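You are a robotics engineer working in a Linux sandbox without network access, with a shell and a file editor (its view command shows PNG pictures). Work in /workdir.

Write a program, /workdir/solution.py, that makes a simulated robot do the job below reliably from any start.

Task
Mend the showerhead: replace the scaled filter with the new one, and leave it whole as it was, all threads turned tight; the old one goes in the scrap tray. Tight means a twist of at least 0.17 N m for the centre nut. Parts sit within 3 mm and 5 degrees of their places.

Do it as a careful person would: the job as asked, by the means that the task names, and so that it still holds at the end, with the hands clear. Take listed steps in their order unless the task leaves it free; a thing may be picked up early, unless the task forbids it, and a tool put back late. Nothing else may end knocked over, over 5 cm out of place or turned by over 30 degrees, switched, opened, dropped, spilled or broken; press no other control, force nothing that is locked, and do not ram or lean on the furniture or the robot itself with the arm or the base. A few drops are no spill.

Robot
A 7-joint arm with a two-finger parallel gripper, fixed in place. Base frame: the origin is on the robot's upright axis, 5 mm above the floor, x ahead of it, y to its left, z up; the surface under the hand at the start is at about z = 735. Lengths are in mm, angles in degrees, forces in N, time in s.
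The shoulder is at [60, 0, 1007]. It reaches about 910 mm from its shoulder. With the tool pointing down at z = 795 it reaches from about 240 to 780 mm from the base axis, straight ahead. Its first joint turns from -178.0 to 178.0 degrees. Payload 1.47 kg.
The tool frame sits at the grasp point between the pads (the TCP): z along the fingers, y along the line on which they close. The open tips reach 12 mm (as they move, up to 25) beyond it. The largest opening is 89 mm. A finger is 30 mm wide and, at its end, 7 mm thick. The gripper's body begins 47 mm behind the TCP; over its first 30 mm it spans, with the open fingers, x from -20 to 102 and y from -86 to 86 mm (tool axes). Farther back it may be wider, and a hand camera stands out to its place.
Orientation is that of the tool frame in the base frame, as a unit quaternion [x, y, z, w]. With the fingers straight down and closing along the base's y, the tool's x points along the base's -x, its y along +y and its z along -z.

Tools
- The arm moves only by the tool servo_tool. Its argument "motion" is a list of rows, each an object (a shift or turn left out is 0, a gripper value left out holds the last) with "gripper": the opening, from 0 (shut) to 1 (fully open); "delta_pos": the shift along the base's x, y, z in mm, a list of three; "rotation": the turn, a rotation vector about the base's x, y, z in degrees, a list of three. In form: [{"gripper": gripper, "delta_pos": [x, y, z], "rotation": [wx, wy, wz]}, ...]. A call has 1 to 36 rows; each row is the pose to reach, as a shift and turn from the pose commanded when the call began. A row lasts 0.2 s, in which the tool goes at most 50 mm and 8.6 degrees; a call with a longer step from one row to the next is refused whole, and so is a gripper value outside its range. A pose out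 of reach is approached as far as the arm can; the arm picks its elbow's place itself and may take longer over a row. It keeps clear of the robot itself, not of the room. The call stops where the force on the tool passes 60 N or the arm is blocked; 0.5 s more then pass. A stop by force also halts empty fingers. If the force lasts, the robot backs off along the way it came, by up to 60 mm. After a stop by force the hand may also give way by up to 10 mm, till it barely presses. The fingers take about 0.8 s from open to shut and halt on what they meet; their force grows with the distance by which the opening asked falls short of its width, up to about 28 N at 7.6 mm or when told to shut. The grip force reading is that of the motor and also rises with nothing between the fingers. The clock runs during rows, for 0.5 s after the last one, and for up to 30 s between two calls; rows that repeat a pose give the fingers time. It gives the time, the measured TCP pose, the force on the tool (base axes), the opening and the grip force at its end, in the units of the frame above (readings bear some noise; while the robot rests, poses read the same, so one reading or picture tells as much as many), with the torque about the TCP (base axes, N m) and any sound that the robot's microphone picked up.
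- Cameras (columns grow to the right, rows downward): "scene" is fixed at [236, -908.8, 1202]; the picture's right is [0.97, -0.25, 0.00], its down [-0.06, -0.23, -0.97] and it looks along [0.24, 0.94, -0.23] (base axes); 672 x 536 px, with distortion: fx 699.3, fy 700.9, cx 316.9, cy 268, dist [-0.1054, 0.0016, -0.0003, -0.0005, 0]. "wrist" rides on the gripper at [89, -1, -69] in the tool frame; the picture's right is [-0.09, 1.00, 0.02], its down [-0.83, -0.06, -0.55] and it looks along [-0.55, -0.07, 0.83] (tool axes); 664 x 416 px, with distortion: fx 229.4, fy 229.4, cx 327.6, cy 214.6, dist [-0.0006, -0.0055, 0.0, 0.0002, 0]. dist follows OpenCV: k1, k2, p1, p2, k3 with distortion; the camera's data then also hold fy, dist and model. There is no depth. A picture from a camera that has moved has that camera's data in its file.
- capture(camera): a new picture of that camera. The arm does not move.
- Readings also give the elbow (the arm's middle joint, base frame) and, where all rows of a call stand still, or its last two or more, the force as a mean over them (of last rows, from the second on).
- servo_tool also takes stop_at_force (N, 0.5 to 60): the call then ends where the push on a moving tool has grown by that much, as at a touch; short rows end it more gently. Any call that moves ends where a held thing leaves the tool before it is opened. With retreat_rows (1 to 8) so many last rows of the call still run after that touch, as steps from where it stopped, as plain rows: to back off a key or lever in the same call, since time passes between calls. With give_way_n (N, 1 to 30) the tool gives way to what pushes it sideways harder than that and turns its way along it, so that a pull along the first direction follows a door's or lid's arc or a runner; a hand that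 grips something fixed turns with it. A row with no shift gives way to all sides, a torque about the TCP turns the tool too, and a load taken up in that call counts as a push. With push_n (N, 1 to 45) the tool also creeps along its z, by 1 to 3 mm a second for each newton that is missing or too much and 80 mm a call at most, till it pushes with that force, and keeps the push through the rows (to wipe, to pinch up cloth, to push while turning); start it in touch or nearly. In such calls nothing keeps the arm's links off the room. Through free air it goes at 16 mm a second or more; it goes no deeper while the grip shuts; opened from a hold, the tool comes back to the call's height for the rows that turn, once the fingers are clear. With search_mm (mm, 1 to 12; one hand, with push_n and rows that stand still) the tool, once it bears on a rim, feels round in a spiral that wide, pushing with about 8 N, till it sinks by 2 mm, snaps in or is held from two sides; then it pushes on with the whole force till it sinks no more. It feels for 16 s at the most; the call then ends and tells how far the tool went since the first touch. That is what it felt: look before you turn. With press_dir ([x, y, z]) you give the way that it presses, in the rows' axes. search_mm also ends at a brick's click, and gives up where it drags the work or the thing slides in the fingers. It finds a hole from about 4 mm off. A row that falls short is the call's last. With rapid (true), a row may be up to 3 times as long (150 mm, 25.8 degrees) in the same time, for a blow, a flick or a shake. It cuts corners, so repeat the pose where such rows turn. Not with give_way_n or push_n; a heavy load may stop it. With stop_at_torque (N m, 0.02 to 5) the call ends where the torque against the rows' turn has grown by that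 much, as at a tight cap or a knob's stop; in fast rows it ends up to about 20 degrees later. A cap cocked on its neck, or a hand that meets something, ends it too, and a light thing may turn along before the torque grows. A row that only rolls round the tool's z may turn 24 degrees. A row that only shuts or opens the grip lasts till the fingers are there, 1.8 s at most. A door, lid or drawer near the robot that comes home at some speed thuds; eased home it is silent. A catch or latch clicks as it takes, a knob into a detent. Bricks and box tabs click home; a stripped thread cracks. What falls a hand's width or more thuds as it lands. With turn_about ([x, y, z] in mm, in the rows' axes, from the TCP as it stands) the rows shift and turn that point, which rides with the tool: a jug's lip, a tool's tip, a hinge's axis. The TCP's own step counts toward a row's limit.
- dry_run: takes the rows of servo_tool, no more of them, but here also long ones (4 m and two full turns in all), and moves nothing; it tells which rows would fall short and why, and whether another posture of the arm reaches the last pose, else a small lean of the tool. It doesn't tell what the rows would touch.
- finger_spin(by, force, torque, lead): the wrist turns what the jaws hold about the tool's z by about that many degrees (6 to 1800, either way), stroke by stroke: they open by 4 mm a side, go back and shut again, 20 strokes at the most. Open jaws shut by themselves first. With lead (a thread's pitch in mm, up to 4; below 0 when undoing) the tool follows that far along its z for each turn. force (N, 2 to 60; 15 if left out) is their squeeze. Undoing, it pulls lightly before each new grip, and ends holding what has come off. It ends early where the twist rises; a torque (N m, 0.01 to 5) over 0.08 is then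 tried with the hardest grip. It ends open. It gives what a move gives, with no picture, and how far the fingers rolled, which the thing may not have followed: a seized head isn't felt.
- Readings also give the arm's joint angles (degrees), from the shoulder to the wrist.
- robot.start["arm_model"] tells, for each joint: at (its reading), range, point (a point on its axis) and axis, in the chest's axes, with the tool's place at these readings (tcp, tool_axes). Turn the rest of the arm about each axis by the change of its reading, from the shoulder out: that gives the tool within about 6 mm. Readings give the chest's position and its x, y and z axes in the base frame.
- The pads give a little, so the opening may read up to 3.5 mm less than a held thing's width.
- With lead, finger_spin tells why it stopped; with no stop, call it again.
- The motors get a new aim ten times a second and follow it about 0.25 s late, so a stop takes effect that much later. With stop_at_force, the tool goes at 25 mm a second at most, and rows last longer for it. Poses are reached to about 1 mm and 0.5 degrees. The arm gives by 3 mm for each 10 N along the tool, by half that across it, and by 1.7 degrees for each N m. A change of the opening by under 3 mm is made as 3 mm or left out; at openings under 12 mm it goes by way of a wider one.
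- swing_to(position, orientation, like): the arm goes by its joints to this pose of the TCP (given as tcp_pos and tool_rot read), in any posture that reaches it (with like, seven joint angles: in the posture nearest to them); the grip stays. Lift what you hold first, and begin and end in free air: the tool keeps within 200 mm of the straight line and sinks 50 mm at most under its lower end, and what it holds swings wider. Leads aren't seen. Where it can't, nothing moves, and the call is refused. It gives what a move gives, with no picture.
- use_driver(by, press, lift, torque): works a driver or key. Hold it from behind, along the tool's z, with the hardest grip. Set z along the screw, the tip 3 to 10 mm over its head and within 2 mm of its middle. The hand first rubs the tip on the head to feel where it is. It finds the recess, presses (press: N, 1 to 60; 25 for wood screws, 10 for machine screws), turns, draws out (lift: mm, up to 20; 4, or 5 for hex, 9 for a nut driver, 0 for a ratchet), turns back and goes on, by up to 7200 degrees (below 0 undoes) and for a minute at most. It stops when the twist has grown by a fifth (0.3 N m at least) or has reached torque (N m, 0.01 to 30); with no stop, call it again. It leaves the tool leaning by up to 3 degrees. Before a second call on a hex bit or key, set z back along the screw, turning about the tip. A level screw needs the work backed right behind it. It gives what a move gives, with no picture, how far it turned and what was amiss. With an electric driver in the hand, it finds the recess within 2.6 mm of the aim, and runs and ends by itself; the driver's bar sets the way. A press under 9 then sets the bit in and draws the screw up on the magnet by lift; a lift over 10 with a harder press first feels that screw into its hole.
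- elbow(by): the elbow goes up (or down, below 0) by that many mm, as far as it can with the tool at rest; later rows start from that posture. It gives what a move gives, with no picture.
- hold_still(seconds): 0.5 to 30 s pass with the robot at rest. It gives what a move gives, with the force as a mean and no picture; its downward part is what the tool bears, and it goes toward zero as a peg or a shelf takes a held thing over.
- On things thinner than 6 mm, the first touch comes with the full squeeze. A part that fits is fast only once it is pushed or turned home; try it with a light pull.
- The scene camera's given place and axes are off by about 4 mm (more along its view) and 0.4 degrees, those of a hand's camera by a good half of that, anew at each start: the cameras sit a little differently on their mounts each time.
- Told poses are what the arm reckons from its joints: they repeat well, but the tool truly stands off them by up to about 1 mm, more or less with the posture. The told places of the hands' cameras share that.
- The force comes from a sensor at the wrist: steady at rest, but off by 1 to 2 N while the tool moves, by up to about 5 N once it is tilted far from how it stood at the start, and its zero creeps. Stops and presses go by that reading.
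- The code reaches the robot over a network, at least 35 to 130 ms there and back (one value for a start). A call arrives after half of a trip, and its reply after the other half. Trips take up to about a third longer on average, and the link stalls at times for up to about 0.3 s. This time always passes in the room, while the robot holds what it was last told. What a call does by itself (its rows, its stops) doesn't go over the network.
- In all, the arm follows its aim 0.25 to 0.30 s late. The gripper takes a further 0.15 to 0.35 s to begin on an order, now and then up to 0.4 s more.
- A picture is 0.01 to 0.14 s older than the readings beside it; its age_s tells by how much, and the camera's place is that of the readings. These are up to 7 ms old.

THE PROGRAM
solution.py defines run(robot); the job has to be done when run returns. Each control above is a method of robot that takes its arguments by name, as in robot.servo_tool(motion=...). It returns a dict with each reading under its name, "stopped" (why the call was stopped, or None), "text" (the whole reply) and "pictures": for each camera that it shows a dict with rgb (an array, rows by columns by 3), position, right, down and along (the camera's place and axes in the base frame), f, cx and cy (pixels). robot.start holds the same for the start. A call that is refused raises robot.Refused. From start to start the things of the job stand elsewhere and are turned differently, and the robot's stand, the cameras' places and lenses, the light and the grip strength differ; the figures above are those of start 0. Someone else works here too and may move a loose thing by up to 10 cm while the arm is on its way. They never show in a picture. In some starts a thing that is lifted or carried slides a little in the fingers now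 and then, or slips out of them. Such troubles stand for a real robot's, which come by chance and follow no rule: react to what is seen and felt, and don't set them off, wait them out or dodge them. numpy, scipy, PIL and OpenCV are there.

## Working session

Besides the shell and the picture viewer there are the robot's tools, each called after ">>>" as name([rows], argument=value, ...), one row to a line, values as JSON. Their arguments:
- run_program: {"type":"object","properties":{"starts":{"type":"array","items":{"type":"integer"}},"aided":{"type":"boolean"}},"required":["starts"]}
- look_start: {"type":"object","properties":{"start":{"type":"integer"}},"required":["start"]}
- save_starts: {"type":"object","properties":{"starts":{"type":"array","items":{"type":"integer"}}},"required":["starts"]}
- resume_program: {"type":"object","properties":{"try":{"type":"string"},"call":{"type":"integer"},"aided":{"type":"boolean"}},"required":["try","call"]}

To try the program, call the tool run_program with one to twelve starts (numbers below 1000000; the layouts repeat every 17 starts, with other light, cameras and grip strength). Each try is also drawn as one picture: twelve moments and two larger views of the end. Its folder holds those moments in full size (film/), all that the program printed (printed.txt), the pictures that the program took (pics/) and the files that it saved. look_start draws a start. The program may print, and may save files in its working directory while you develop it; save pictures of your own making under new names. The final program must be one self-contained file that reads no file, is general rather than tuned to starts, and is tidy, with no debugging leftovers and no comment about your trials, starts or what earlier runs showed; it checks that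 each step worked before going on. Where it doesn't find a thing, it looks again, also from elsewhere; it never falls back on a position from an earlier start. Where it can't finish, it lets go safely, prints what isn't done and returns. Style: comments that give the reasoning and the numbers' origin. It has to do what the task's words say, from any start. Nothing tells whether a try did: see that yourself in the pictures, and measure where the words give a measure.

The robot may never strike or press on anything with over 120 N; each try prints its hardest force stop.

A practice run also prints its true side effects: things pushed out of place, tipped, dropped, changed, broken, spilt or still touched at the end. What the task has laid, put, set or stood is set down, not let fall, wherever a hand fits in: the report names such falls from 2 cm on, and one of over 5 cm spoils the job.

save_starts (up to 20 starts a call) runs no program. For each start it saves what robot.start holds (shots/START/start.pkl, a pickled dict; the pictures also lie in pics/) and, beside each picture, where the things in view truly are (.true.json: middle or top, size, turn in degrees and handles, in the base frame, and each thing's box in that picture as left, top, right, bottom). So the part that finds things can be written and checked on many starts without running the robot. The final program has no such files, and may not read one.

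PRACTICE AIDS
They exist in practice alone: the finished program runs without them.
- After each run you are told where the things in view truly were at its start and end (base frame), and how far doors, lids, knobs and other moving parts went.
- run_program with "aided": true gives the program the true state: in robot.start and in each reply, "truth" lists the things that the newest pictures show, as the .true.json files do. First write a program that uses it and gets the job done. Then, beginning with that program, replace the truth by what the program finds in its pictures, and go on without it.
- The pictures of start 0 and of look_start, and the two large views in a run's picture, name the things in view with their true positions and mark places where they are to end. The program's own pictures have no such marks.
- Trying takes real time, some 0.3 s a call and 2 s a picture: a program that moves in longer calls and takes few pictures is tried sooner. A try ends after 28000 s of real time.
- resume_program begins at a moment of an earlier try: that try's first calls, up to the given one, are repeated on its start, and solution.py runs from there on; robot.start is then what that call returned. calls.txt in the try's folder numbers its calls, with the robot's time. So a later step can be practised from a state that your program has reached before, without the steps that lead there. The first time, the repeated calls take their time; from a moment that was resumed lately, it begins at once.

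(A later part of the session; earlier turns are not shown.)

```bash
cd /workdir && wc -l src/*.py dev/hook.py && cat dev/build.sh
```

```text
  316 src/a_base.py
  289 src/b_room.py
  161 src/c_parts.py
  530 src/d_job.py
   64 dev/hook.py
 1360 total
#!/bin/sh
# dev/build.sh [final | extra dev files]
cd /workdir
if [ "$1" = final ]; then cat src/*.py > solution.py; else cat src/*.py dev/hook.py "$@" > solution.py; fi
python3 -m py_compile solution.py && rm -rf __pycache__ && wc -l solution.py
```

```bash
cd /workdir && cat src/a_base.py src/b_room.py
```

```text
"""Replace the scaled filter of a showerhead that is clamped face up on a board.

The head is a stack on a threaded stud: filter, spreader disc, spray face and
centre nut. The program maps the table from above, calibrates the wrist camera
on the head, takes the stack apart onto free table, lays the scaled filter in
the scrap tray, rebuilds the stack with the new filter and tightens the nut.

Lengths are in mm, angles in degrees, forces in N and twists in N m.
A pose is [x, y, z, heading, lean]. The heading is the direction in which the
wrist camera stands out; the lean tips the fingers that way about their closing line.
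"""
from dataclasses import dataclass

import cv2
import numpy as np
from scipy import ndimage
from scipy.optimize import least_squares
from scipy.spatial.transform import Rotation

SHOULDER = np.array([60.0, 0.0, 1007.0])
UP = np.array([0.0, 0.0, 1.0])
WIDEST, FINGER_WIDTH = 89.0, 30.0
GIVE = 0.3                  # the arm gives this far along the tool for each newton
# From arm_model: the wrist joint lies 247 behind the TCP and 76 off the tool's axis;
# upper arm and forearm are 298 and 351 long, joint to joint.
WRIST_BACK, WRIST_ASIDE, UPPER_ARM, FOREARM = 247.0, 76.0, 298.0, 351.0
# The last joint reads (bearing - heading) and ends at 175; the rest is left for the elbow's drift.
ROLL_LIMIT = 155.0


class Trouble(Exception):
    """A step has failed and its retries are used up."""


class Mishap(Trouble):
    """Something has gone wrong with a part that a new attempt can put right."""


# ---------------------------------------------------------------- geometry

def unit(angle):
    return np.array([np.cos(np.radians(angle)), np.sin(np.radians(angle))])


def direction(vector):
    return np.degrees(np.arctan2(vector[..., 1], vector[..., 0]))


def bearing(point):
    return direction(np.asarray(point)[..., :2] - SHOULDER[:2])


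def distance(a, b=SHOULDER):
    """Distance in plan, by default from the shoulder."""
    return np.linalg.norm(np.asarray(a)[..., :2] - np.asarray(b)[..., :2], axis=-1)


def normalised(vector):
    return vector / np.linalg.norm(vector, axis=-1, keepdims=True)


def wrapped(angle):
    return (angle + 180) % 360 - 180


def attitude(pose):
    heading, lean = pose[..., 3], pose[..., 4]
    return Rotation.from_euler("ZYX", np.stack([heading, -lean, np.full_like(lean, 180)], -1), degrees=True)


def raised(pose, by):
    return pose + np.multiply.outer(by, [0, 0, 1, 0, 0])


def pose_holding(in_tool, point, heading, lean):
    """The pose that brings the tool-frame point in_tool to point."""
    pose = np.array([*point, heading, lean], float)
    pose[:3] -= attitude(pose).apply(in_tool)
    return pose


def tip_reach(opening):
    """How far the tips stand beyond the TCP: they swing on 55 mm links, from 12 (open) to 25."""
    return np.sqrt(55.0 ** 2 - (opening / 2 - 9.0) ** 2) - 30.0


def tips_at(point, opening, heading, lean):
    """The pose with the fingertips centred over point and their lowest corner level with it."""
    corner = FINGER_WIDTH / 2 * abs(np.sin(np.radians(lean)))
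    return pose_holding([0, 0, tip_reach(opening)], point + corner * UP, heading, lean)


def wrist_point(pose):
    axis = attitude(pose).apply(UP)
    flange = pose[..., :3] - WRIST_BACK * axis
    outward = flange - SHOULDER
    return flange - WRIST_ASIDE * normalised(outward - axis * (outward * axis).sum(axis=-1, keepdims=True))


def elbow_point(wrist):
    """Where the elbow is when it stands over the line from the shoulder to the wrist."""
    stretch = np.linalg.norm(wrist - SHOULDER, axis=-1, keepdims=True)
    line = (wrist - SHOULDER) / stretch
    along = np.clip((UPPER_ARM ** 2 - FOREARM ** 2 + stretch ** 2) / (2 * stretch), -UPPER_ARM, UPPER_ARM)
    return SHOULDER + along * line + np.sqrt(UPPER_ARM ** 2 - along ** 2) * normalised(UP - line * line[..., 2:])


def reachable(pose, spare=12.0):
    """Whether the arm gets there short of full stretch and of the last joint's end."""
    stretch = np.linalg.norm(wrist_point(pose) - SHOULDER, axis=-1)
    roll = np.abs(pose[..., 3] - bearing(pose))
    return (stretch > 200) & (stretch < UPPER_ARM + FOREARM - spare) & (roll < ROLL_LIMIT - spare)


def hand_balls(opening):
    """Balls (x, y, z in the tool frame, radius) that enclose the hand but for its fingers."""
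    balls = [(93, 0, -80, 27), (60, 0, -112, 14), (-42, 0, -97, 26)]        # camera, its strut, the box behind
    balls += [(0, 0, z, 48) for z in range(-130, -291, -40)]
    for side in (-1, 1):
        balls += [(0, side * 25, -85, 38), (0, side * (opening / 4 + 47), -62, 18),
                  (0, side * (opening / 2 + 14), tip_reach(opening) - 50, 15)]
    return np.array(balls, float)


def finger_balls(opening):
    return np.array([(x, side * (opening / 2 + radius - 1), tip_reach(opening) - back, radius)
                     for x in (-9, 9) for side in (-1, 1) for back, radius in ((5, 6), (24, 9))])


# ---------------------------------------------------------------- pictures

class View:
    """A picture with its camera. The mount is a correction to the camera's told place."""

    def __init__(self, picture, reading, mount=np.zeros(6)):
        self.picture = picture
        # Logarithms turn the unknown exposure and colour cast into mere offsets.
        self.log = np.log(np.asarray(picture["rgb"], np.float32) + 8)
        self.tcp = np.array(reading["tcp_pos"], float)
        self.tool = Rotation.from_quat(reading["tool_rot"])
        self.opening = reading["opening"]
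        self.remount(mount)

    def remount(self, mount):
        """Shift (mm) and turn (degrees) the camera, in its own axes."""
        self.mount = mount
        told = np.array([self.picture[key] for key in ("right", "down", "along")], float)
        self.eye = np.asarray(self.picture["position"], float) + mount[:3] @ told
        self.axes = Rotation.from_rotvec(mount[3:], degrees=True).as_matrix() @ told

    def project(self, points):
        """Pixels of base-frame points; points outside the lens's field land far off the picture."""
        picture = self.picture
        local = (np.asarray(points) - self.eye) @ self.axes.T
        depth = np.maximum(local[..., 2], 1e-3)
        x, y = local[..., 0] / depth, local[..., 1] / depth
        r2 = x * x + y * y
        k1, k2, p1, p2, k3 = picture.get("dist", np.zeros(5))
        gain = 1 + r2 * (k1 + r2 * (k2 + r2 * k3))
        column = picture["cx"] + picture["f"] * (x * gain + 2 * p1 * x * y + p2 * (r2 + 2 * x * x))
        row = picture["cy"] + picture.get("fy", picture["f"]) * (y * gain + 2 * p2 * x * y + p1 * (r2 + 2 * y * y))
        # Beyond the picture's corners the distortion polynomial folds back.
        corner = np.hypot(*self.log.shape[:2]) / 2 / picture["f"]
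        return np.where((r2 < (1.15 * corner) ** 2)[..., None], np.stack([column, row], -1), -1e4)

    def rays(self, pixels):
        picture = self.picture
        lens = np.array([[picture["f"], 0, picture["cx"]], [0, picture.get("fy", picture["f"]), picture["cy"]], UP])
        flat = cv2.undistortPoints(np.array(pixels, float)[:, None], lens, np.array(picture.get("dist", np.zeros(5))))
        return normalised(np.column_stack([flat[:, 0], np.ones(len(flat))]) @ self.axes)

    def sample(self, points, image=None):
        """The image's values at a 2-D array of base-frame points; NaN outside the picture."""
        return cv2.remap(self.log if image is None else image, self.project(points).astype(np.float32), None,
                         cv2.INTER_LINEAR, borderValue=(np.nan,) * 4)

    def hand_mask(self):
        """The pixels that the gripper's body, the fingers and their links cover, with 3 mm to spare."""
        inner, tip = self.opening / 2, tip_reach(self.opening)
        # Each piece is an outline in the tool's y and z, with its half width in x.
        pieces = [(40, [(-46, -50), (46, -50), (-50, -75), (50, -75)])]
        for side in (-1, 1):
            finger = [(inner - 3, tip + 3), (inner + 11, tip + 3), (inner + 20, tip - 45), (inner - 3, tip - 45)]
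            links = [(inner, tip - 42), (inner + 20, tip - 44), (inner / 2 + 54, -58), (70, -75), (5, -75)]
            pieces += [(16, np.multiply(finger, (side, 1))), (20, np.multiply(links, (side, 1)))]
        mask = np.zeros(self.log.shape[:2], np.uint8)
        for half, outline in pieces:
            corners = self.tcp + self.tool.apply([(x, y, z) for x in (-half, half) for y, z in outline])
            local = (corners - self.eye) @ self.axes.T
            pixels = self.picture["f"] * local[:, :2] / local[:, 2:] + [self.picture["cx"], self.picture["cy"]]
            cv2.fillConvexPoly(mask, cv2.convexHull(pixels.astype(np.int32)), 1)
        return mask > 0


def plane(centre, half, cell, z):
    """A level square grid of points round centre, indexed [x, y]."""
    steps = np.arange(-half, half + cell / 2, cell)
    x, y = np.meshgrid(centre[0] + steps, centre[1] + steps, indexing="ij")
    return np.dstack([x, y, np.full_like(x, z)])


# ---------------------------------------------------------------- moving

class Arm:
    """Moves to absolute poses by keeping track of the pose that was last commanded."""

    def __init__(self, robot):
        self.robot = robot
        self.reading = robot.start
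        self.mount = np.zeros(6)
        # Joints 1, 3 and 5 share the bearing, so the last joint tells on which turn the heading is.
        self.pose = np.array([0, 0, 0, bearing(self.tcp) - self.reading["joint angles"][6], 0.0])
        self.take_measured_pose()

    @property
    def tcp(self):
        return np.array(self.reading["tcp_pos"], float)

    @property
    def tool(self):
        return Rotation.from_quat(self.reading["tool_rot"])

    @property
    def opening(self):
        return self.reading["opening"]

    def take_measured_pose(self):
        self.turn = self.tool
        x_axis = self.turn.apply([1, 0, 0])
        heading = self.pose[3] + wrapped(direction(x_axis) - self.pose[3])
        self.pose = np.array([*self.tcp, heading, np.degrees(np.arcsin(x_axis[2]))])

    def go(self, *poses, grip=None, step=30.0, turn=8.0, **options):
        """Go through the poses in straight lines, by step and turn a row. Tells whether it got through."""
        rows, last = [], self.pose
        for pose in np.array(poses, float):
            change = pose - last
            count = int(max(np.linalg.norm(change[:3]) / step, np.hypot(*change[3:]) / turn) - 1e-6) + 1
            rows.extend(np.linspace(last, pose, count + 1)[1:])
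            last = pose
        while rows:
            count = min(36, len(rows))
            while np.hypot(*(rows[count - 1] - self.pose)[3:]) > 175:     # a rotation vector ends at 180
                count -= 1
            if not self._send(np.array(rows[:count]), grip, options):
                return False
            rows = rows[count:]
        return True

    def _send(self, rows, grip, options):
        motion = [{"delta_pos": (row[:3] - self.pose[:3]).tolist(),
                   "rotation": (attitude(row) * self.turn.inv()).as_rotvec(degrees=True).tolist()} for row in rows]
        if grip is not None:
            for row in motion:
                row["gripper"] = float(np.clip(grip / WIDEST, 0, 1))
        self.reading = self.robot.servo_tool(motion=motion, **options)
        stopped, text = self.reading["stopped"], self.reading["text"]
        if stopped and "on the row's line" in text:
            line = np.vstack([np.linspace(a, b, 100) for a, b in zip([self.pose, *rows], rows)])
            self.pose = line[np.argmin(np.linalg.norm(line[:, :3] - self.tcp, axis=1))]
        elif "push_n" in options:
            self.take_measured_pose()
            self.pose[2] -= GIVE * options["push_n"]
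            return not stopped
        elif stopped or "out of reach" in text or np.linalg.norm(rows[-1, :3] - self.tcp) > 12:
            self.take_measured_pose()
            return False
        else:
            self.pose = rows[-1]
        self.turn = attitude(self.pose)
        return not stopped

    def grip(self, opening):
        self.go(self.pose, grip=opening)

    def feel(self, pose, force=4.0, step=1.5):
        """Creep toward the pose. Tells whether something was touched on the way."""
        return not self.go(pose, step=step, stop_at_force=force)

    def look(self):
        """A wrist picture, taken at rest: pictures are older than the readings beside them."""
        self.reading = self.robot.hold_still(seconds=0.5)
        return View(self.robot.capture(camera="wrist")["pictures"]["wrist"], self.reading, self.mount)

    def roll_to(self, pose, turn=20.0, **options):
        """Turn on the spot. Only an upright hand that doesn't shift may take long rows."""
        if abs(pose[4]) > 1:
            return self.go(pose, **options)
        self.go([*pose[:3], self.pose[3], 0])
        return self.go([*pose[:4], 0], turn=turn, **options)

    def upward_force(self):
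        return self.robot.hold_still(seconds=0.5)["contact_force"][2]

    def twist(self):
        """The tightening twist on what is held. Single readings chatter by 0.15, hence the median."""
        return float(np.median([self.robot.hold_still(seconds=0.5)["torque"][2] for _ in range(5)]))

    def circle_to(self, pose):
        """Go to the pose on an arc round the shoulder, which keeps the last joint in its range."""
        ends = [[distance(p), bearing(p), *p[2:]] for p in (self.pose, pose)]
        count = int(abs(ends[1][1] - ends[0][1]) / 10) + 2
        return self.go(*[[*(SHOULDER[:2] + q[0] * unit(q[1])), *q[2:]] for q in np.linspace(*ends, count)[1:]])

    def swing_to(self, pose):
        """Go to a high pose and end with the elbow up, where it is clear of the table's things."""
        like = [float(bearing(pose)), 15, 0, 65, 0, 100, float(bearing(pose) - pose[3])]
        try:
            self.reading = self.robot.swing_to(position=pose[:3].tolist(), like=like,
                                               orientation=attitude(pose).as_quat().tolist())
            self.pose = pose
            self.take_measured_pose()
        except self.robot.Refused:
            self.circle_to(pose)


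# ---------------------------------------------------------------- the room

# The rig at its middling size, from the stud: along the handle, across it, and above the table.
BOARD_ALONG, BOARD_ACROSS, BOARD_TOP = (-58.0, 192.0), 47.5, 12.0
CLAMP_ALONG, CLAMP_ACROSS, CLAMP_TOP = (90.0, 126.0), 31.0, 45.0
HANDLE_END, BODY_TOP, FACE_TOP, STUD_TOP = 175.0, 50.0, 77.0, 86.0
TRAY_SIZE, TRAY_RIM, TRAY_FLOOR = (126.0, 96.0), 25.0, 4.0
TABLE_GUESS = 742.0         # the table's height to within 15 mm
TALLEST = 380.0             # a waste bin stands 360 high
MARGIN = 16.0               # the clearance aimed at: the map's cell and the arm's corner cutting
LEANS = (0.0, -8.0, 8.0, -16.0, 16.0, -24.0, 24.0)


def ramp(value, low, high):
    return np.clip((value - low) / (high - low), 0, 1)
< truncated lines 332-355 >
...t adds up."""
    samples = np.array([view.sample(grid, image) for view, image in zip(views, images)])
    count = np.isfinite(samples).sum(axis=0)
    return np.nansum(samples, axis=0) / np.maximum(count, min(2, len(views))).astype(np.float32)


def in_box(points, origin, angle, along, across):
    """Which points lie in a level rectangle, given from origin along and across the angle."""
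    offset = points[..., :2] - origin[:2]
    u, v = offset @ unit(angle), offset @ unit(angle + 90)
    return (u >= along[0]) & (u <= along[1]) & (np.abs(v) <= across)


def share(layer, shape):
    """For each place, the layer's mean under the shape."""
    return cv2.filter2D(layer, -1, shape.astype(np.float32) / shape.sum(), borderType=cv2.BORDER_CONSTANT)


def find_rig(views, grey):
    """The stud's rough place and the handle's direction: a wooden board with a blue clamp. Else None."""
    cell, middle = 5.0, (300.0, 0.0)
    layers = [tints(view, grey) for view in views]
    grid = plane(middle, 800, cell, TABLE_GUESS + BOARD_TOP)
    wood = agreed(views, layers, grid)[..., 0]
    blue = agreed(views, layers, plane(middle, 800, cell, TABLE_GUESS + CLAMP_TOP))[..., 1]
    local, zero, best = plane((0, 0), 230, cell, 0), np.zeros(2), (0.0,)
    for angle in range(0, 360, 3):
        board = in_box(local, zero, angle, BOARD_ALONG, BOARD_ACROSS)
        around = in_box(local, zero, angle, np.add(BOARD_ALONG, (-20, 20)), BOARD_ACROSS + 20) & ~board
        clamp = in_box(local, zero, angle, CLAMP_ALONG, CLAMP_ACROSS)
        bare = board & ~clamp & ~in_box(local, zero, angle, (-30, HANDLE_END), 22)
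        score = (share(wood, bare) - share(wood, around)) * share(blue, clamp)
        peak = np.unravel_index(score.argmax(), score.shape)
        if score[peak] > best[0]:
            best = (score[peak], grid[peak][:2], angle)
    return best[1:] if best[0] > 0.12 else None


def find_tray(views, grey, middle, half, table):
    """The tray's middle and the direction of its length: a red rectangle. Else None."""
    cell = 3.0
    grid = plane(middle, half, cell, table + 0.7 * TRAY_RIM)
    red = agreed(views, [tints(view, grey) for view in views], grid)[..., 2]
    local, zero, best = plane((0, 0), 105, cell, 0), np.zeros(2), (0.0,)
    length, width = np.divide(TRAY_SIZE, 2)
    for angle in range(0, 180, 4):
        inside = in_box(local, zero, angle, (-length, length), width)
        around = in_box(local, zero, angle, (-length - 15, length + 15), width + 15) & ~inside
        score = share(red, inside) - share(red, around)
        peak = np.unravel_index(score.argmax(), score.shape)
        if score[peak] > best[0]:
            best = (score[peak], grid[peak][:2], angle)
    return best[1:] if best[0] > 0.45 else None


def bare_table(view, grey):
    """1 where a pixel shows bare table, 0 where it shows anything else, NaN on the hand.

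    The table is even and shades softly, so things tell themselves by their colour or by sharp
    edges. A clear glass shows only by its edges, hence the low bar, set by the picture's grain.
    """
    hand = view.hand_mask()
    light = view.log.mean(axis=2)
    fine = cv2.GaussianBlur(light, (0, 0), 0.8) - cv2.GaussianBlur(light, (0, 0), 1.8)
    energy = np.sqrt(cv2.GaussianBlur(fine * fine, (0, 0), 1.2))
    tint = cv2.GaussianBlur(view.log, (0, 0), 1.2) - grey
    tint = np.hypot(tint[..., 0] - tint[..., 1], tint[..., 2] - tint[..., 1])
    labels, _ = ndimage.label((energy > max(2.6 * np.percentile(energy[~hand], 35), 0.007)) | (tint > 0.12))
    even = ~hand & ((labels == 0) | (np.bincount(labels.ravel())[labels] < 25))        # such specks are grain
    # A white flank is even too, but fenced in: only wide areas count, and no gap under 12 pixels joins them.
    labels, _ = ndimage.label(ndimage.distance_transform_edt(even) > 6)
    wide = (labels > 0) & (np.bincount(labels.ravel())[labels] > 0.08 * view.picture["f"] ** 2)
    return np.where(hand, np.nan, ndimage.binary_dilation(wide, iterations=12, mask=even)).astype(np.float32)


def carve(views, masks, grid):
    """The height of what stands on each cell of a grid on the table.

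    A point is empty if bare table is seen through it. A fifth of the views must say so,
    since a single one may miss a pale flank.
    """
    heights, standing = np.zeros(grid.shape[:2]), np.ones(grid.shape[:2], bool)
    for height in np.arange(8.0, TALLEST, 8.0):
        seen = np.array([view.sample(grid + height * UP, mask) for view, mask in zip(views, masks)])
        standing &= (seen > 0.8).sum(axis=0) <= 0.2 * np.isfinite(seen).sum(axis=0)
        heights[standing] = height + 8
    return heights


def matched_points(views):
    """The places of the printed details that neighbouring views have in common."""
    sift, points = cv2.SIFT_create(contrastThreshold=0.015), [np.zeros((0, 3))]
    found = [sift.detectAndCompute(np.asarray(view.picture["rgb"], np.uint8), np.uint8(~view.hand_mask()))
             for view in views]
    for a, b, (keys_a, looks_a), (keys_b, looks_b) in zip(views, views[1:], found, found[1:]):
        if keys_a and keys_b:
            pairs = cv2.BFMatcher(crossCheck=True).match(looks_a, looks_b)
            from_a = a.rays([keys_a[pair.queryIdx].pt for pair in pairs])
            from_b = b.rays([keys_b[pair.trainIdx].pt for pair in pairs])
            normal, base = np.cross(from_a, from_b), b.eye - a.eye
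            along = (np.cross(base, from_b) * normal).sum(axis=1) / (normal ** 2).sum(axis=1)
            points.append((a.eye + along[:, None] * from_a)[np.abs(normalised(normal) @ base) < 4])
    return np.vstack(points)


def leaflet_height(views, grid):
    """The height of the leaflet's leaning face over each cell of a grid on the table; inf elsewhere.

    No view sees table through the air over it, so by its outline alone it would be a wall.
    """
    points = matched_points(views) - grid[0, 0, 2] * UP
    points = points[(points[:, 2] > 15) & (points[:, 2] < TALLEST)]
    rows, best = np.column_stack([points[:, :2], np.ones(len(points))]), np.zeros(len(points), bool)
    chance = np.random.default_rng(0)
    for _ in range(600 if len(points) > 3 else 0):
        three = chance.choice(len(points), 3, replace=False)
        face = np.linalg.lstsq(rows[three], points[three, 2], rcond=None)[0]
        on_face = np.abs(rows @ face - points[:, 2]) < 8
        if 0.7 < np.hypot(*face[:2]) < 3 and on_face.sum() > best.sum():
            best = on_face
    if best.sum() < 40:
        return np.full(grid.shape[:2], np.inf)
    face = np.linalg.lstsq(rows[best], points[best, 2], rcond=None)[0]
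    across = unit(direction(face) + 90)
    left, right = np.percentile(points[best, :2] @ across, (1, 99)) + [-60, 60]       # its blank margins
    height, sideways = grid[..., :2] @ face[:2] + face[2], grid[..., :2] @ across
    return np.where((height > -70) & (sideways > left) & (sideways < right), np.maximum(height, 0) + 8, np.inf)


class Room:
    """What stands round the head, and the ways that the hand has among it."""
    CELL = 6.0

    def __init__(self, views, grey, table, stud, handle, tray, parts):
        self.table, self.stud, self.parts = table, stud, parts
        self.grid = grid = plane(stud, 480, self.CELL, self.table)
        carved = carve(views, [bare_table(view, grey) for view in views], grid)
        # Carving roofs wide things over and bridges narrow gaps, so known things get their own shapes.
        board = in_box(grid, stud, handle, np.add(BOARD_ALONG, (-4, 8)), BOARD_ACROSS + 4)
        known = board | self.under_tray(tray)
        for part in parts:
            known |= distance(grid, part.place) < part.radius
        beside = ndimage.distance_transform_edt(~known) * self.CELL
        things = (carved > 0) & (beside > 14)
        things &= (beside > 40) | ndimage.binary_dilation(things & (beside > 40), iterations=5)
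        # Outlines lose a thing's narrow top and pale spots: fill it out to its full height.
        carved = ndimage.maximum_filter(carved * things, 13)
        things = ndimage.binary_closing(things, iterations=3) & (beside > 14) | things
        self.fixed = np.minimum(carved * ndimage.binary_dilation(things), leaflet_height(views, grid))
        for region, top in ((board, BOARD_TOP), (in_box(grid, stud, handle, (0, HANDLE_END), 18), CLAMP_TOP),
                            (in_box(grid, stud, handle, CLAMP_ALONG, CLAMP_ACROSS + 4), CLAMP_TOP),
                            (distance(grid, stud) < 29, BODY_TOP), (distance(grid, stud) < 8, STUD_TOP)):
            self.fixed[region] = top
        self.place_tray(tray)

    def under_tray(self, tray):
        length, width = np.divide(TRAY_SIZE, 2)
        return in_box(self.grid, *tray, (-length, length), width)

    def place_tray(self, tray):
        """Enter the tray, and tabulate the distance to the nearest thing: below 0 inside one."""
        self.tray = tray
        under = self.under_tray(tray)
        self.heights = np.maximum(self.fixed, np.where(ndimage.binary_erosion(under), TRAY_FLOOR, TRAY_RIM * under))
        solid = self.heights[..., None] > np.arange(0, TALLEST + 120, self.CELL)
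        outside, inside = ndimage.distance_transform_edt(~solid), ndimage.distance_transform_edt(solid)
        self.field = self.CELL * np.where(solid, 0.5 - inside, outside - 0.5).astype(np.float32)

    def at(self, layer, points):
        """A map layer's values under the points."""
        index = np.moveaxis(points[..., :2] - self.grid[0, 0, :2], -1, 0) / self.CELL
        return ndimage.map_coordinates(layer, index, order=0, mode="nearest")

    def gaps(self, poses, balls, but=None):
        """For each pose, the clearance of each ball and of the forearm from all things but the given part."""
        wrist = wrist_point(poses)
        forearm = np.linspace(wrist, elbow_point(wrist), 8, axis=1)[:, :5]      # the rest is above everything
        centres = poses[:, None, :3] + np.einsum("nij,kj->nki", attitude(poses).as_matrix(), balls[:, :3])
        centres = np.concatenate([centres, forearm], axis=1)
        index = np.moveaxis(centres - self.grid[0, 0], -1, 0) / self.CELL
        gaps = ndimage.map_coordinates(self.field, index, order=1, cval=1e3)
        for part in self.parts:
            if part is not but and part.place is not None:
                aside, above = distance(centres, part.place) - part.radius, centres[..., 2] - part.place[2]
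                gaps = np.minimum(gaps, np.maximum(aside, above))
        return gaps - np.append(balls[:, 3], [50.0] * 5)

    def crowding(self, poses, balls, but=None, spare=12.0):
        """For each pose, the squared shortfall of clearance; out of reach counts as far worse."""
        flat = np.reshape(poses, (-1, 5))
        cost = (np.maximum(MARGIN - self.gaps(flat, balls, but), 0) ** 2).sum(axis=1) + 1e6 * ~reachable(flat, spare)
        return cost.reshape(np.shape(poses)[:-1])

    def grip_heading(self, part, place, lean, liked):
        """The cost and the heading of the best way to have the open fingers round the part at place."""
        headings = bearing(place) + wrapped(liked + np.arange(0, 360, 10.0) - bearing(place))
        poses = [part.grip_pose(place, heading, lean) for heading in headings]
        balls = hand_balls(part.opening)
        if distance(place, self.stud) > 10:         # on the stud the fingers are meant to be close
            balls = np.vstack([balls, finger_balls(part.opening)])
        cost = self.crowding(poses, balls, part) + 0.15 * np.abs(wrapped(headings - liked))
        return cost.min(), headings[cost.argmin()]

    def sweep(self, nut, lean):
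        """The cost and the two end headings of the best stroke for turning the nut; long ones save regrips."""
        headings = bearing(self.stud) + np.arange(-140, 141, 10.0)
        poses = [nut.grip_pose(self.stud + nut.seat * UP, heading, lean) for heading in headings]
        cost = self.crowding(poses, hand_balls(nut.opening), nut) + 0.1 * np.abs(headings - headings.mean())
        return min((cost[first:last + 1].max() + 170 - 10 * (last - first), headings[first], headings[last])
                   for first in range(len(cost)) for last in range(first + 6, min(first + 18, len(cost))))

    def way(self, start, end, balls):
        """Poses from start to end that keep clear and, in case something slips, as low as they can."""
        ways, middle = [], (start + end) / 2
        aside = unit(direction(end - start) + 90) * min(1.0, distance(start, end) / 150)
        levels = min(start[2], end[2]) + np.arange(0, TALLEST + 80, 8.0)
        for swerve in (0, -70, 70, -150, 150):
            for heading in (middle[3], start[3], end[3]):
                via = np.array([*(middle[:2] + swerve * aside), 0, heading, middle[4]])
                count = int(max(distance(start, via) / 12, abs(end[3] - start[3]) / 14)) + 2
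                line = np.vstack([np.linspace(start, via, count), np.linspace(via, end, count)[1:]]) * [1, 1, 0, 1, 1]
                costs = self.crowding(raised(line[:, None], levels), balls, spare=3) + 0.2 * (levels - levels[0])
                # Rise before a thing and sink after it, and don't dip between two.
                level = ndimage.maximum_filter1d(costs.argmin(axis=1), 3)
                level = np.minimum(np.maximum.accumulate(level), np.maximum.accumulate(level[::-1])[::-1])
                cost = costs[np.arange(len(line)), level].max() + 0.15 * abs(swerve)
                ways.append((cost, [*raised(line, levels[level]), end]))
                if cost < 0.2 * (max(start[2], end[2]) + 40 - levels[0]):       # as good as it gets
                    return ways[-1][1]
        return min(ways, key=lambda way: way[0])[1]

    def parking_place(self, part, lean, liked, shunned):
        """Where the part's top goes on open table near the head, and the heading for it."""
        room = ndimage.distance_transform_edt(self.heights == 0) * self.CELL
        for place in shunned + [other.place for other in self.parts if other.place is not None]:
            room = np.minimum(room, distance(self.grid, place) - 30)
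        # Well inside the reach, so that the part can still be had if someone moves it.
        span = distance(self.grid)
        cost = (distance(self.grid, self.stud) + 4 * np.maximum(part.radius + 45 - room, 0)
                + 2 * np.maximum(np.abs(span - 530) - 80, 0) + np.where(room < part.radius + 12, np.inf, 0))
        cost, grid, choices = cost[::3, ::3].ravel(), self.grid[::3, ::3].reshape(-1, 3), []
        for index in np.argsort(cost)[:60]:
            place = np.append(grid[index, :2], self.table + part.height)
            crowding, heading = self.grip_heading(part, place, lean, liked)
            choices.append((cost[index] + crowding, place, heading))
        cost, place, heading = min(choices, key=lambda choice: choice[0])
        if cost > 1e4:
            raise Trouble(f"there is no free table for the {part.name}")
        return place, heading
```

```bash
cd /workdir && cat src/c_parts.py dev/hook.py
```

```text
# ---------------------------------------------------------------- the parts

@dataclass(eq=False)
class Part:
    """A round part. Its sizes are those of the middling head, until that has been measured."""
    name: str
    radius: float
    height: float
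    depth: float                # how far under its top the fingertips take it
    seat: float                 # its top on the stud, above the spray face's top
    warmth: tuple               # the range of log(red / blue) on its top
    edges: tuple                # radii of the circles that show on its top
    dots: tuple = ()            # radii of its rings of nozzles
    place: np.ndarray = None    # the middle of its top; None while it is carried
    turned: float = 0.0         # how far it is turned from how it first stood

    @property
    def opening(self):
        """The opening that leaves 8 a side."""
        return 2 * self.radius + 16

    def grip_pose(self, place, heading, lean):
        return tips_at(place - self.depth * UP, 2 * self.radius, heading, lean)

    def resize(self, scale):
        for name in ("radius", "height", "depth", "seat", "edges", "dots"):
            setattr(self, name, np.multiply(getattr(self, name), scale))


def head_parts():
    return (Part("centre nut", 12.6, 14.5, 12.0, 14.5, (-0.25, 0.25), (11.4,)),
            Part("spray face", 28.0, 28.0, 15.0, 0.0, (-0.3, 0.35), (27.6,), (22.55, 17.0)),
            Part("spreader disc", 22.4, 8.7, 7.3, -4.3, (-3.0, -0.35), (21.8, 4.4)),
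            Part("scaled filter", 20.3, 27.1, 12.0, -13.0, (0.25, 3.0), (19.8, 4.3)),
            Part("new filter", 20.3, 27.1, 12.0, -13.0, (-0.35, 0.2), (20.0, 17.4, 7.6, 4.3)))


def marks(view, grid, cell):
    """What the view shows on a level grid: edges, dark dots, log(red / blue), and where it sees at all.

    An edge is a complex number with twice the angle of its normal, so its sign doesn't count.
    """
    pixel = np.linalg.norm(grid.mean(axis=(0, 1)) - view.eye) / view.picture["f"]
    blur = max(0.7 * pixel / cell, 0.7)
    patch = view.sample(grid)
    shown = view.sample(grid, view.hand_mask().astype(np.float32)) == 0
    patch[np.isnan(patch)] = np.median(view.log)
    smooth = cv2.GaussianBlur(patch, (0, 0), blur)
    along_x, along_y = np.gradient(smooth * (4 * blur), axis=(0, 1))        # scaled to the step's height
    edges = ((along_x + 1j * along_y) ** 2).mean(axis=2)
    edges /= np.sqrt(np.abs(edges)) + 1e-6
    light = patch.mean(axis=2)
    # Nozzles are 2.6 across. Closing fills them in, but leaves the chrome's broad reflections.
    light = cv2.GaussianBlur(light, (0, 0), 0.5 / cell)
    size = int(2.6 / cell) * 2 + 1
    dots = cv2.morphologyEx(light, cv2.MORPH_BLACKHAT, cv2.getStructuringElement(cv2.MORPH_ELLIPSE, (size, size)))
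    shown = ndimage.binary_erosion(shown, iterations=int(2 * blur) + 1, border_value=1)
    return edges * shown, dots * shown, smooth[..., 0] - smooth[..., 2], shown


def ring_scores(part, edges, dots, cell, scale):
    """For each grid point, from 0 to 1, how fully the part's circles show round it."""
    steps = plane((0, 0), (int(scale * part.radius / cell) + 3) * cell, cell, 0)
    offset = steps[..., 0] + 1j * steps[..., 1]
    width = max(0.5, 0.6 * cell)

    def rings(radii):
        # A wide circle tells more than a small one, but not in proportion.
        weight = sum(np.exp(-0.5 * ((np.abs(offset) - scale * r) / width) ** 2) / np.sqrt(r) for r in radii)
        return weight / weight.sum()

    def match(image, kernel):
        return cv2.filter2D(image.astype(np.float32), -1, kernel.astype(np.float32), borderType=cv2.BORDER_CONSTANT)

    edges = edges / (np.abs(edges) + 0.12)          # a step of 12 % counts half
    kernel = rings(part.edges) * np.exp(2j * np.angle(offset))
    score = match(edges.real, kernel.real) + match(edges.imag, kernel.imag)
    if len(part.dots):
        between = [np.mean(part.dots), part.dots[0] + 2.8]
        score = 0.4 * score + 1.5 * match(dots / (dots + 0.15), rings(part.dots) - rings(between))
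    return score


def spot(views, grey, part, middle, half, tops, allowed=None):
    """Where the views agree on the part's top, at one of the given heights. Gives score and place."""
    cell, best = 1.5, (0.0, None)
    across = int(1.3 * part.radius / cell)
    for top in tops:
        grid = plane(middle, half, cell, top)
        total = count = 0
        for view in views:
            edges, dots, warmth, shown = marks(view, grid, cell)
            warmth = ndimage.uniform_filter(warmth, across) - (grey[0] - grey[2])
            shown = ndimage.minimum_filter(shown, across)
            # A cell of slack each way allows for the error of the camera's mount.
            score = ndimage.maximum_filter(ring_scores(part, edges, dots, cell, 1.0), 3)
            total = total + score * shown * (warmth > part.warmth[0]) * (warmth < part.warmth[1])
            count = count + shown
        score = ndimage.uniform_filter(total / (count + 0.1 * len(views)), 3) * (allowed(grid) if allowed else 1)
        peak = np.unravel_index(score.argmax(), score.shape)
        if score[peak] > best[0]:
            best = (score[peak], grid[peak])
    return best


def fit_top(view, part, guess, reach, sizes=(1.0,)):
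    """Fit the part's top within reach of guess, at its height. Gives middle, seeming size and score."""
    cell = 0.4
    grid = plane(guess, reach + max(sizes) * part.radius + 4, cell, guess[2])
    edges, dots, _, _ = marks(view, grid, cell)
    near = np.linalg.norm(grid - guess, axis=2) <= reach
    scores = np.array([ring_scores(part, edges, dots, cell, size) * near for size in sizes])
    which, *peak = np.unravel_index(scores.argmax(), scores.shape)
    middle, size = grid[tuple(peak)].copy(), sizes[which]
    # Refine on spokes: where each one crosses each circle, weighted by how clearly it does.
    spokes, slide = unit(np.arange(0, 360, 2.0)).T, np.arange(-1.6, 1.61, 0.1)
    dotted = len(part.dots) > 0         # reflections shift the chrome's edge, but not its nozzles
    for tolerance in (0.8, 0.5, 0.3, 0.3):
        rows, misses, weights = [], [], []
        for radius in part.dots if dotted else part.edges:
            points = middle[:2] + spokes[:, None] * (size * radius + slide)[:, None]
            index = np.moveaxis(points - grid[0, 0, :2], -1, 0) / cell
            profile = ndimage.map_coordinates(dots if dotted else edges, index, order=3)
            if not dotted:
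                profile = (profile * (spokes @ [1, -1j])[:, None] ** 2).real
            height, miss = np.maximum(profile.max(axis=1), 0), slide[profile.argmax(axis=1)]
            clear = height ** 2 / (height ** 2 + np.percentile(height, 70 if dotted else 40) ** 2 + 0.03 ** 2)
            rows.append(np.column_stack([spokes, np.full(len(spokes), radius * (len(sizes) > 1))]))
            misses.append(miss)
            weights.append(np.sqrt(radius * clear) / (1 + (miss / tolerance) ** 2))
        weights = np.concatenate(weights)
        change = np.linalg.lstsq(np.vstack(rows) * weights[:, None], np.concatenate(misses) * weights, rcond=1e-3)[0]
        middle[:2] += change[:2]
        size += change[2]
    return middle, size, float(scores.max())


def calibrate(sightings, radius, height=None):
    """Find the camera's mount and the spray face's middle and scale from (view, middle, size) sightings.

    An error of the mount turns with the hand while the face stays put, which tells them apart.
    Only the camera's place along the tool needs the face's height, as felt.
    """
    rim = np.column_stack([unit(np.arange(0, 360, 60.0)).T, np.zeros(6)]) * radius
    seen = [view.project(middle + size * rim) for view, middle, size in sightings]

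    def misses(unknown):
        pixels = []
        for (view, _, _), target in zip(sightings, seen):
            view.remount(unknown[:6])
            pixels.append((view.project(unknown[6:9] + unknown[9] * rim) - target).ravel() / 0.8)
        felt = [] if height is None else [(unknown[8] - height) / 0.1]
        return np.concatenate([*pixels, unknown[:3] / 2.5, unknown[3:6] / 0.25, felt])     # the mount's stated spread

    before = [view.mount for view, _, _ in sightings]
    fit = least_squares(misses, [0] * 6 + [*sightings[-1][1], 1.0], loss="soft_l1", f_scale=2.0)
    for (view, _, _), mount in zip(sightings, before):
        view.remount(mount)
    return fit.x[:6], fit.x[6:9], fit.x[9]




# ---------------- dev hook
import pickle as _pk, builtins as _b, sys as _sys, traceback as _tb
_LOG=open('log.txt','w'); _CALLS=open('mycalls.txt','w')
def log(*a):
    _b.print(*a,file=_LOG,flush=True); _b.print('#',*a,file=_CALLS,flush=True)
def print(*a): log('PRINT',*a); _b.print(*a)
np.set_printoptions(precision=2,suppress=True,linewidth=200,legacy='1.25')
def _stack(n=2):
    f=_sys._getframe(n); st=[]
    while f and f.f_code.co_name!='run': st.append(f.f_code.co_name); f=f.f_back
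    return [s for s in st if s not in('_send','go','<lambda>','f','w','keep','look')]
class Spy:
    def __init__(s,r):
        s.r=r; s.start=r.start; s.Refused=r.Refused; s.truth={}; s.last=r.start; s.pics=[]; s.n=0; s.upd(r.start)
        for c in ('scene','wrist'):
            if c in r.start.get('pictures',{}): s.keep(r.start,c)
    def upd(s,r):
        for t in r.get('truth',[]) or []: s.truth[t['name']]=t
    def keep(s,r,c):
        p=dict(r['pictures'][c]); p['rgb']=None; st=_stack()
        s.pics.append(dict(tag='/'.join(st[::-1]),cam=c,pic=p,truth=dict(s.truth),state={k:v for k,v in s.last.items() if k not in('pictures','truth')}))
    def save(s): _pk.dump(s.pics,open('shots.pkl','wb'))
    def __getattr__(s,n):
        def f(**k):
            r=getattr(s.r,n)(**k); s.upd(r); s.n+=1
            if 'tcp_pos' in r:
                s.last=r
                ex=[l for l in r['text'].split('\n') if l.split(':')[0] not in('t','tcp_pos','tool_rot','contact_force','torque','opening','gripper_force','joint angles','elbow','chest position','chest axes',"joints allow a turn about the tool's z of",'stops so far') and 'as was asked' not in l and 'amount asked' not in l]
                fr=_sys._getframe(1).f_locals; cmd=fr['rows'][-1] if 'rows' in fr else None
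                _b.print(s.n,n[:4],'/'.join(_stack()[:2]),r['t'],'' if cmd is None else (cmd.round(1),(r['tcp_pos']-cmd[:3]).round(1)).__repr__().replace('array','').replace(' ',''),'F',r['contact_force'],'Tz',r['torque'][2],'o',r['opening'],'j3',r['joint angles'][2],*[e[:110] for e in ex],file=_CALLS,flush=True)
            if n=='capture': s.keep(r,k['camera'])
            return r
        return f
def _wrap(owner,name,fmt):
    g=owner[name] if isinstance(owner,dict) else getattr(owner,name)
    def w(*a,**k):
        r=g(*a,**k); log(name,*fmt(r,*a)); return r
    owner.__setitem__(name,w) if isinstance(owner,dict) else setattr(owner,name,w)
def _true(part):
    t=_SPY.truth.get({'new filter':'filter'}.get(part.name,part.name))
    return '' if not t else 'true %s tilt %s yaw %s'%([*t['centre'][:2],t['foot_top_z'][1]],t['tilt'],t['yaw'])
_wrap(globals(),'fit_top',lambda r,v,p,g,*a:('pic%d'%(len(_SPY.pics)-1),'/'.join(_stack()[:2]),p.name,r[0],'off',(r[0]-g)[:2],'k %.3f s %.2f'%r[1:],_true(p)))
_wrap(globals(),'calibrate',lambda r,*a:r)
_wrap(globals(),'spot',lambda r,v,g,p,*a:(p.name,r,_true(p)))
_wrap(globals(),'find_tray',lambda r,*a:(r,))
_wrap(globals(),'find_rig',lambda r,*a:(r,))
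_wrap(Job,'touch_head',lambda r,j,*a:(r,j.nut_stroke()))
_wrap(Job,'choose_grip',lambda r,j,p,*a:(p.name,r,'roll %.0f'%(r[3]-bearing(r))))
_wrap(Job,'release',lambda r,j,p:(p.name,p.place,'over table %.2f'%(p.place[2]-p.height-j.room.table),'over seat',p.place-j.seat(p),'in hand',j.in_hand,'t',j.arm.reading['t']))
_wrap(Arm,'twist',lambda r,a:(r,'%.0f'%a.pose[3]))
_init=Job.__init__
def _i(s,r): global _JOB; _JOB=s; _init(s,r)
Job.__init__=_i
_run=run
def run(robot):
    global _SPY
    _SPY=Spy(robot)
    try: _run(_SPY)
    except Exception: log(_tb.format_exc()); raise
    finally:
        _SPY.save()
        if _JOB.room: np.savez_compressed('room.npz',h=_JOB.room.heights,o=_JOB.room.grid[0,0])
```

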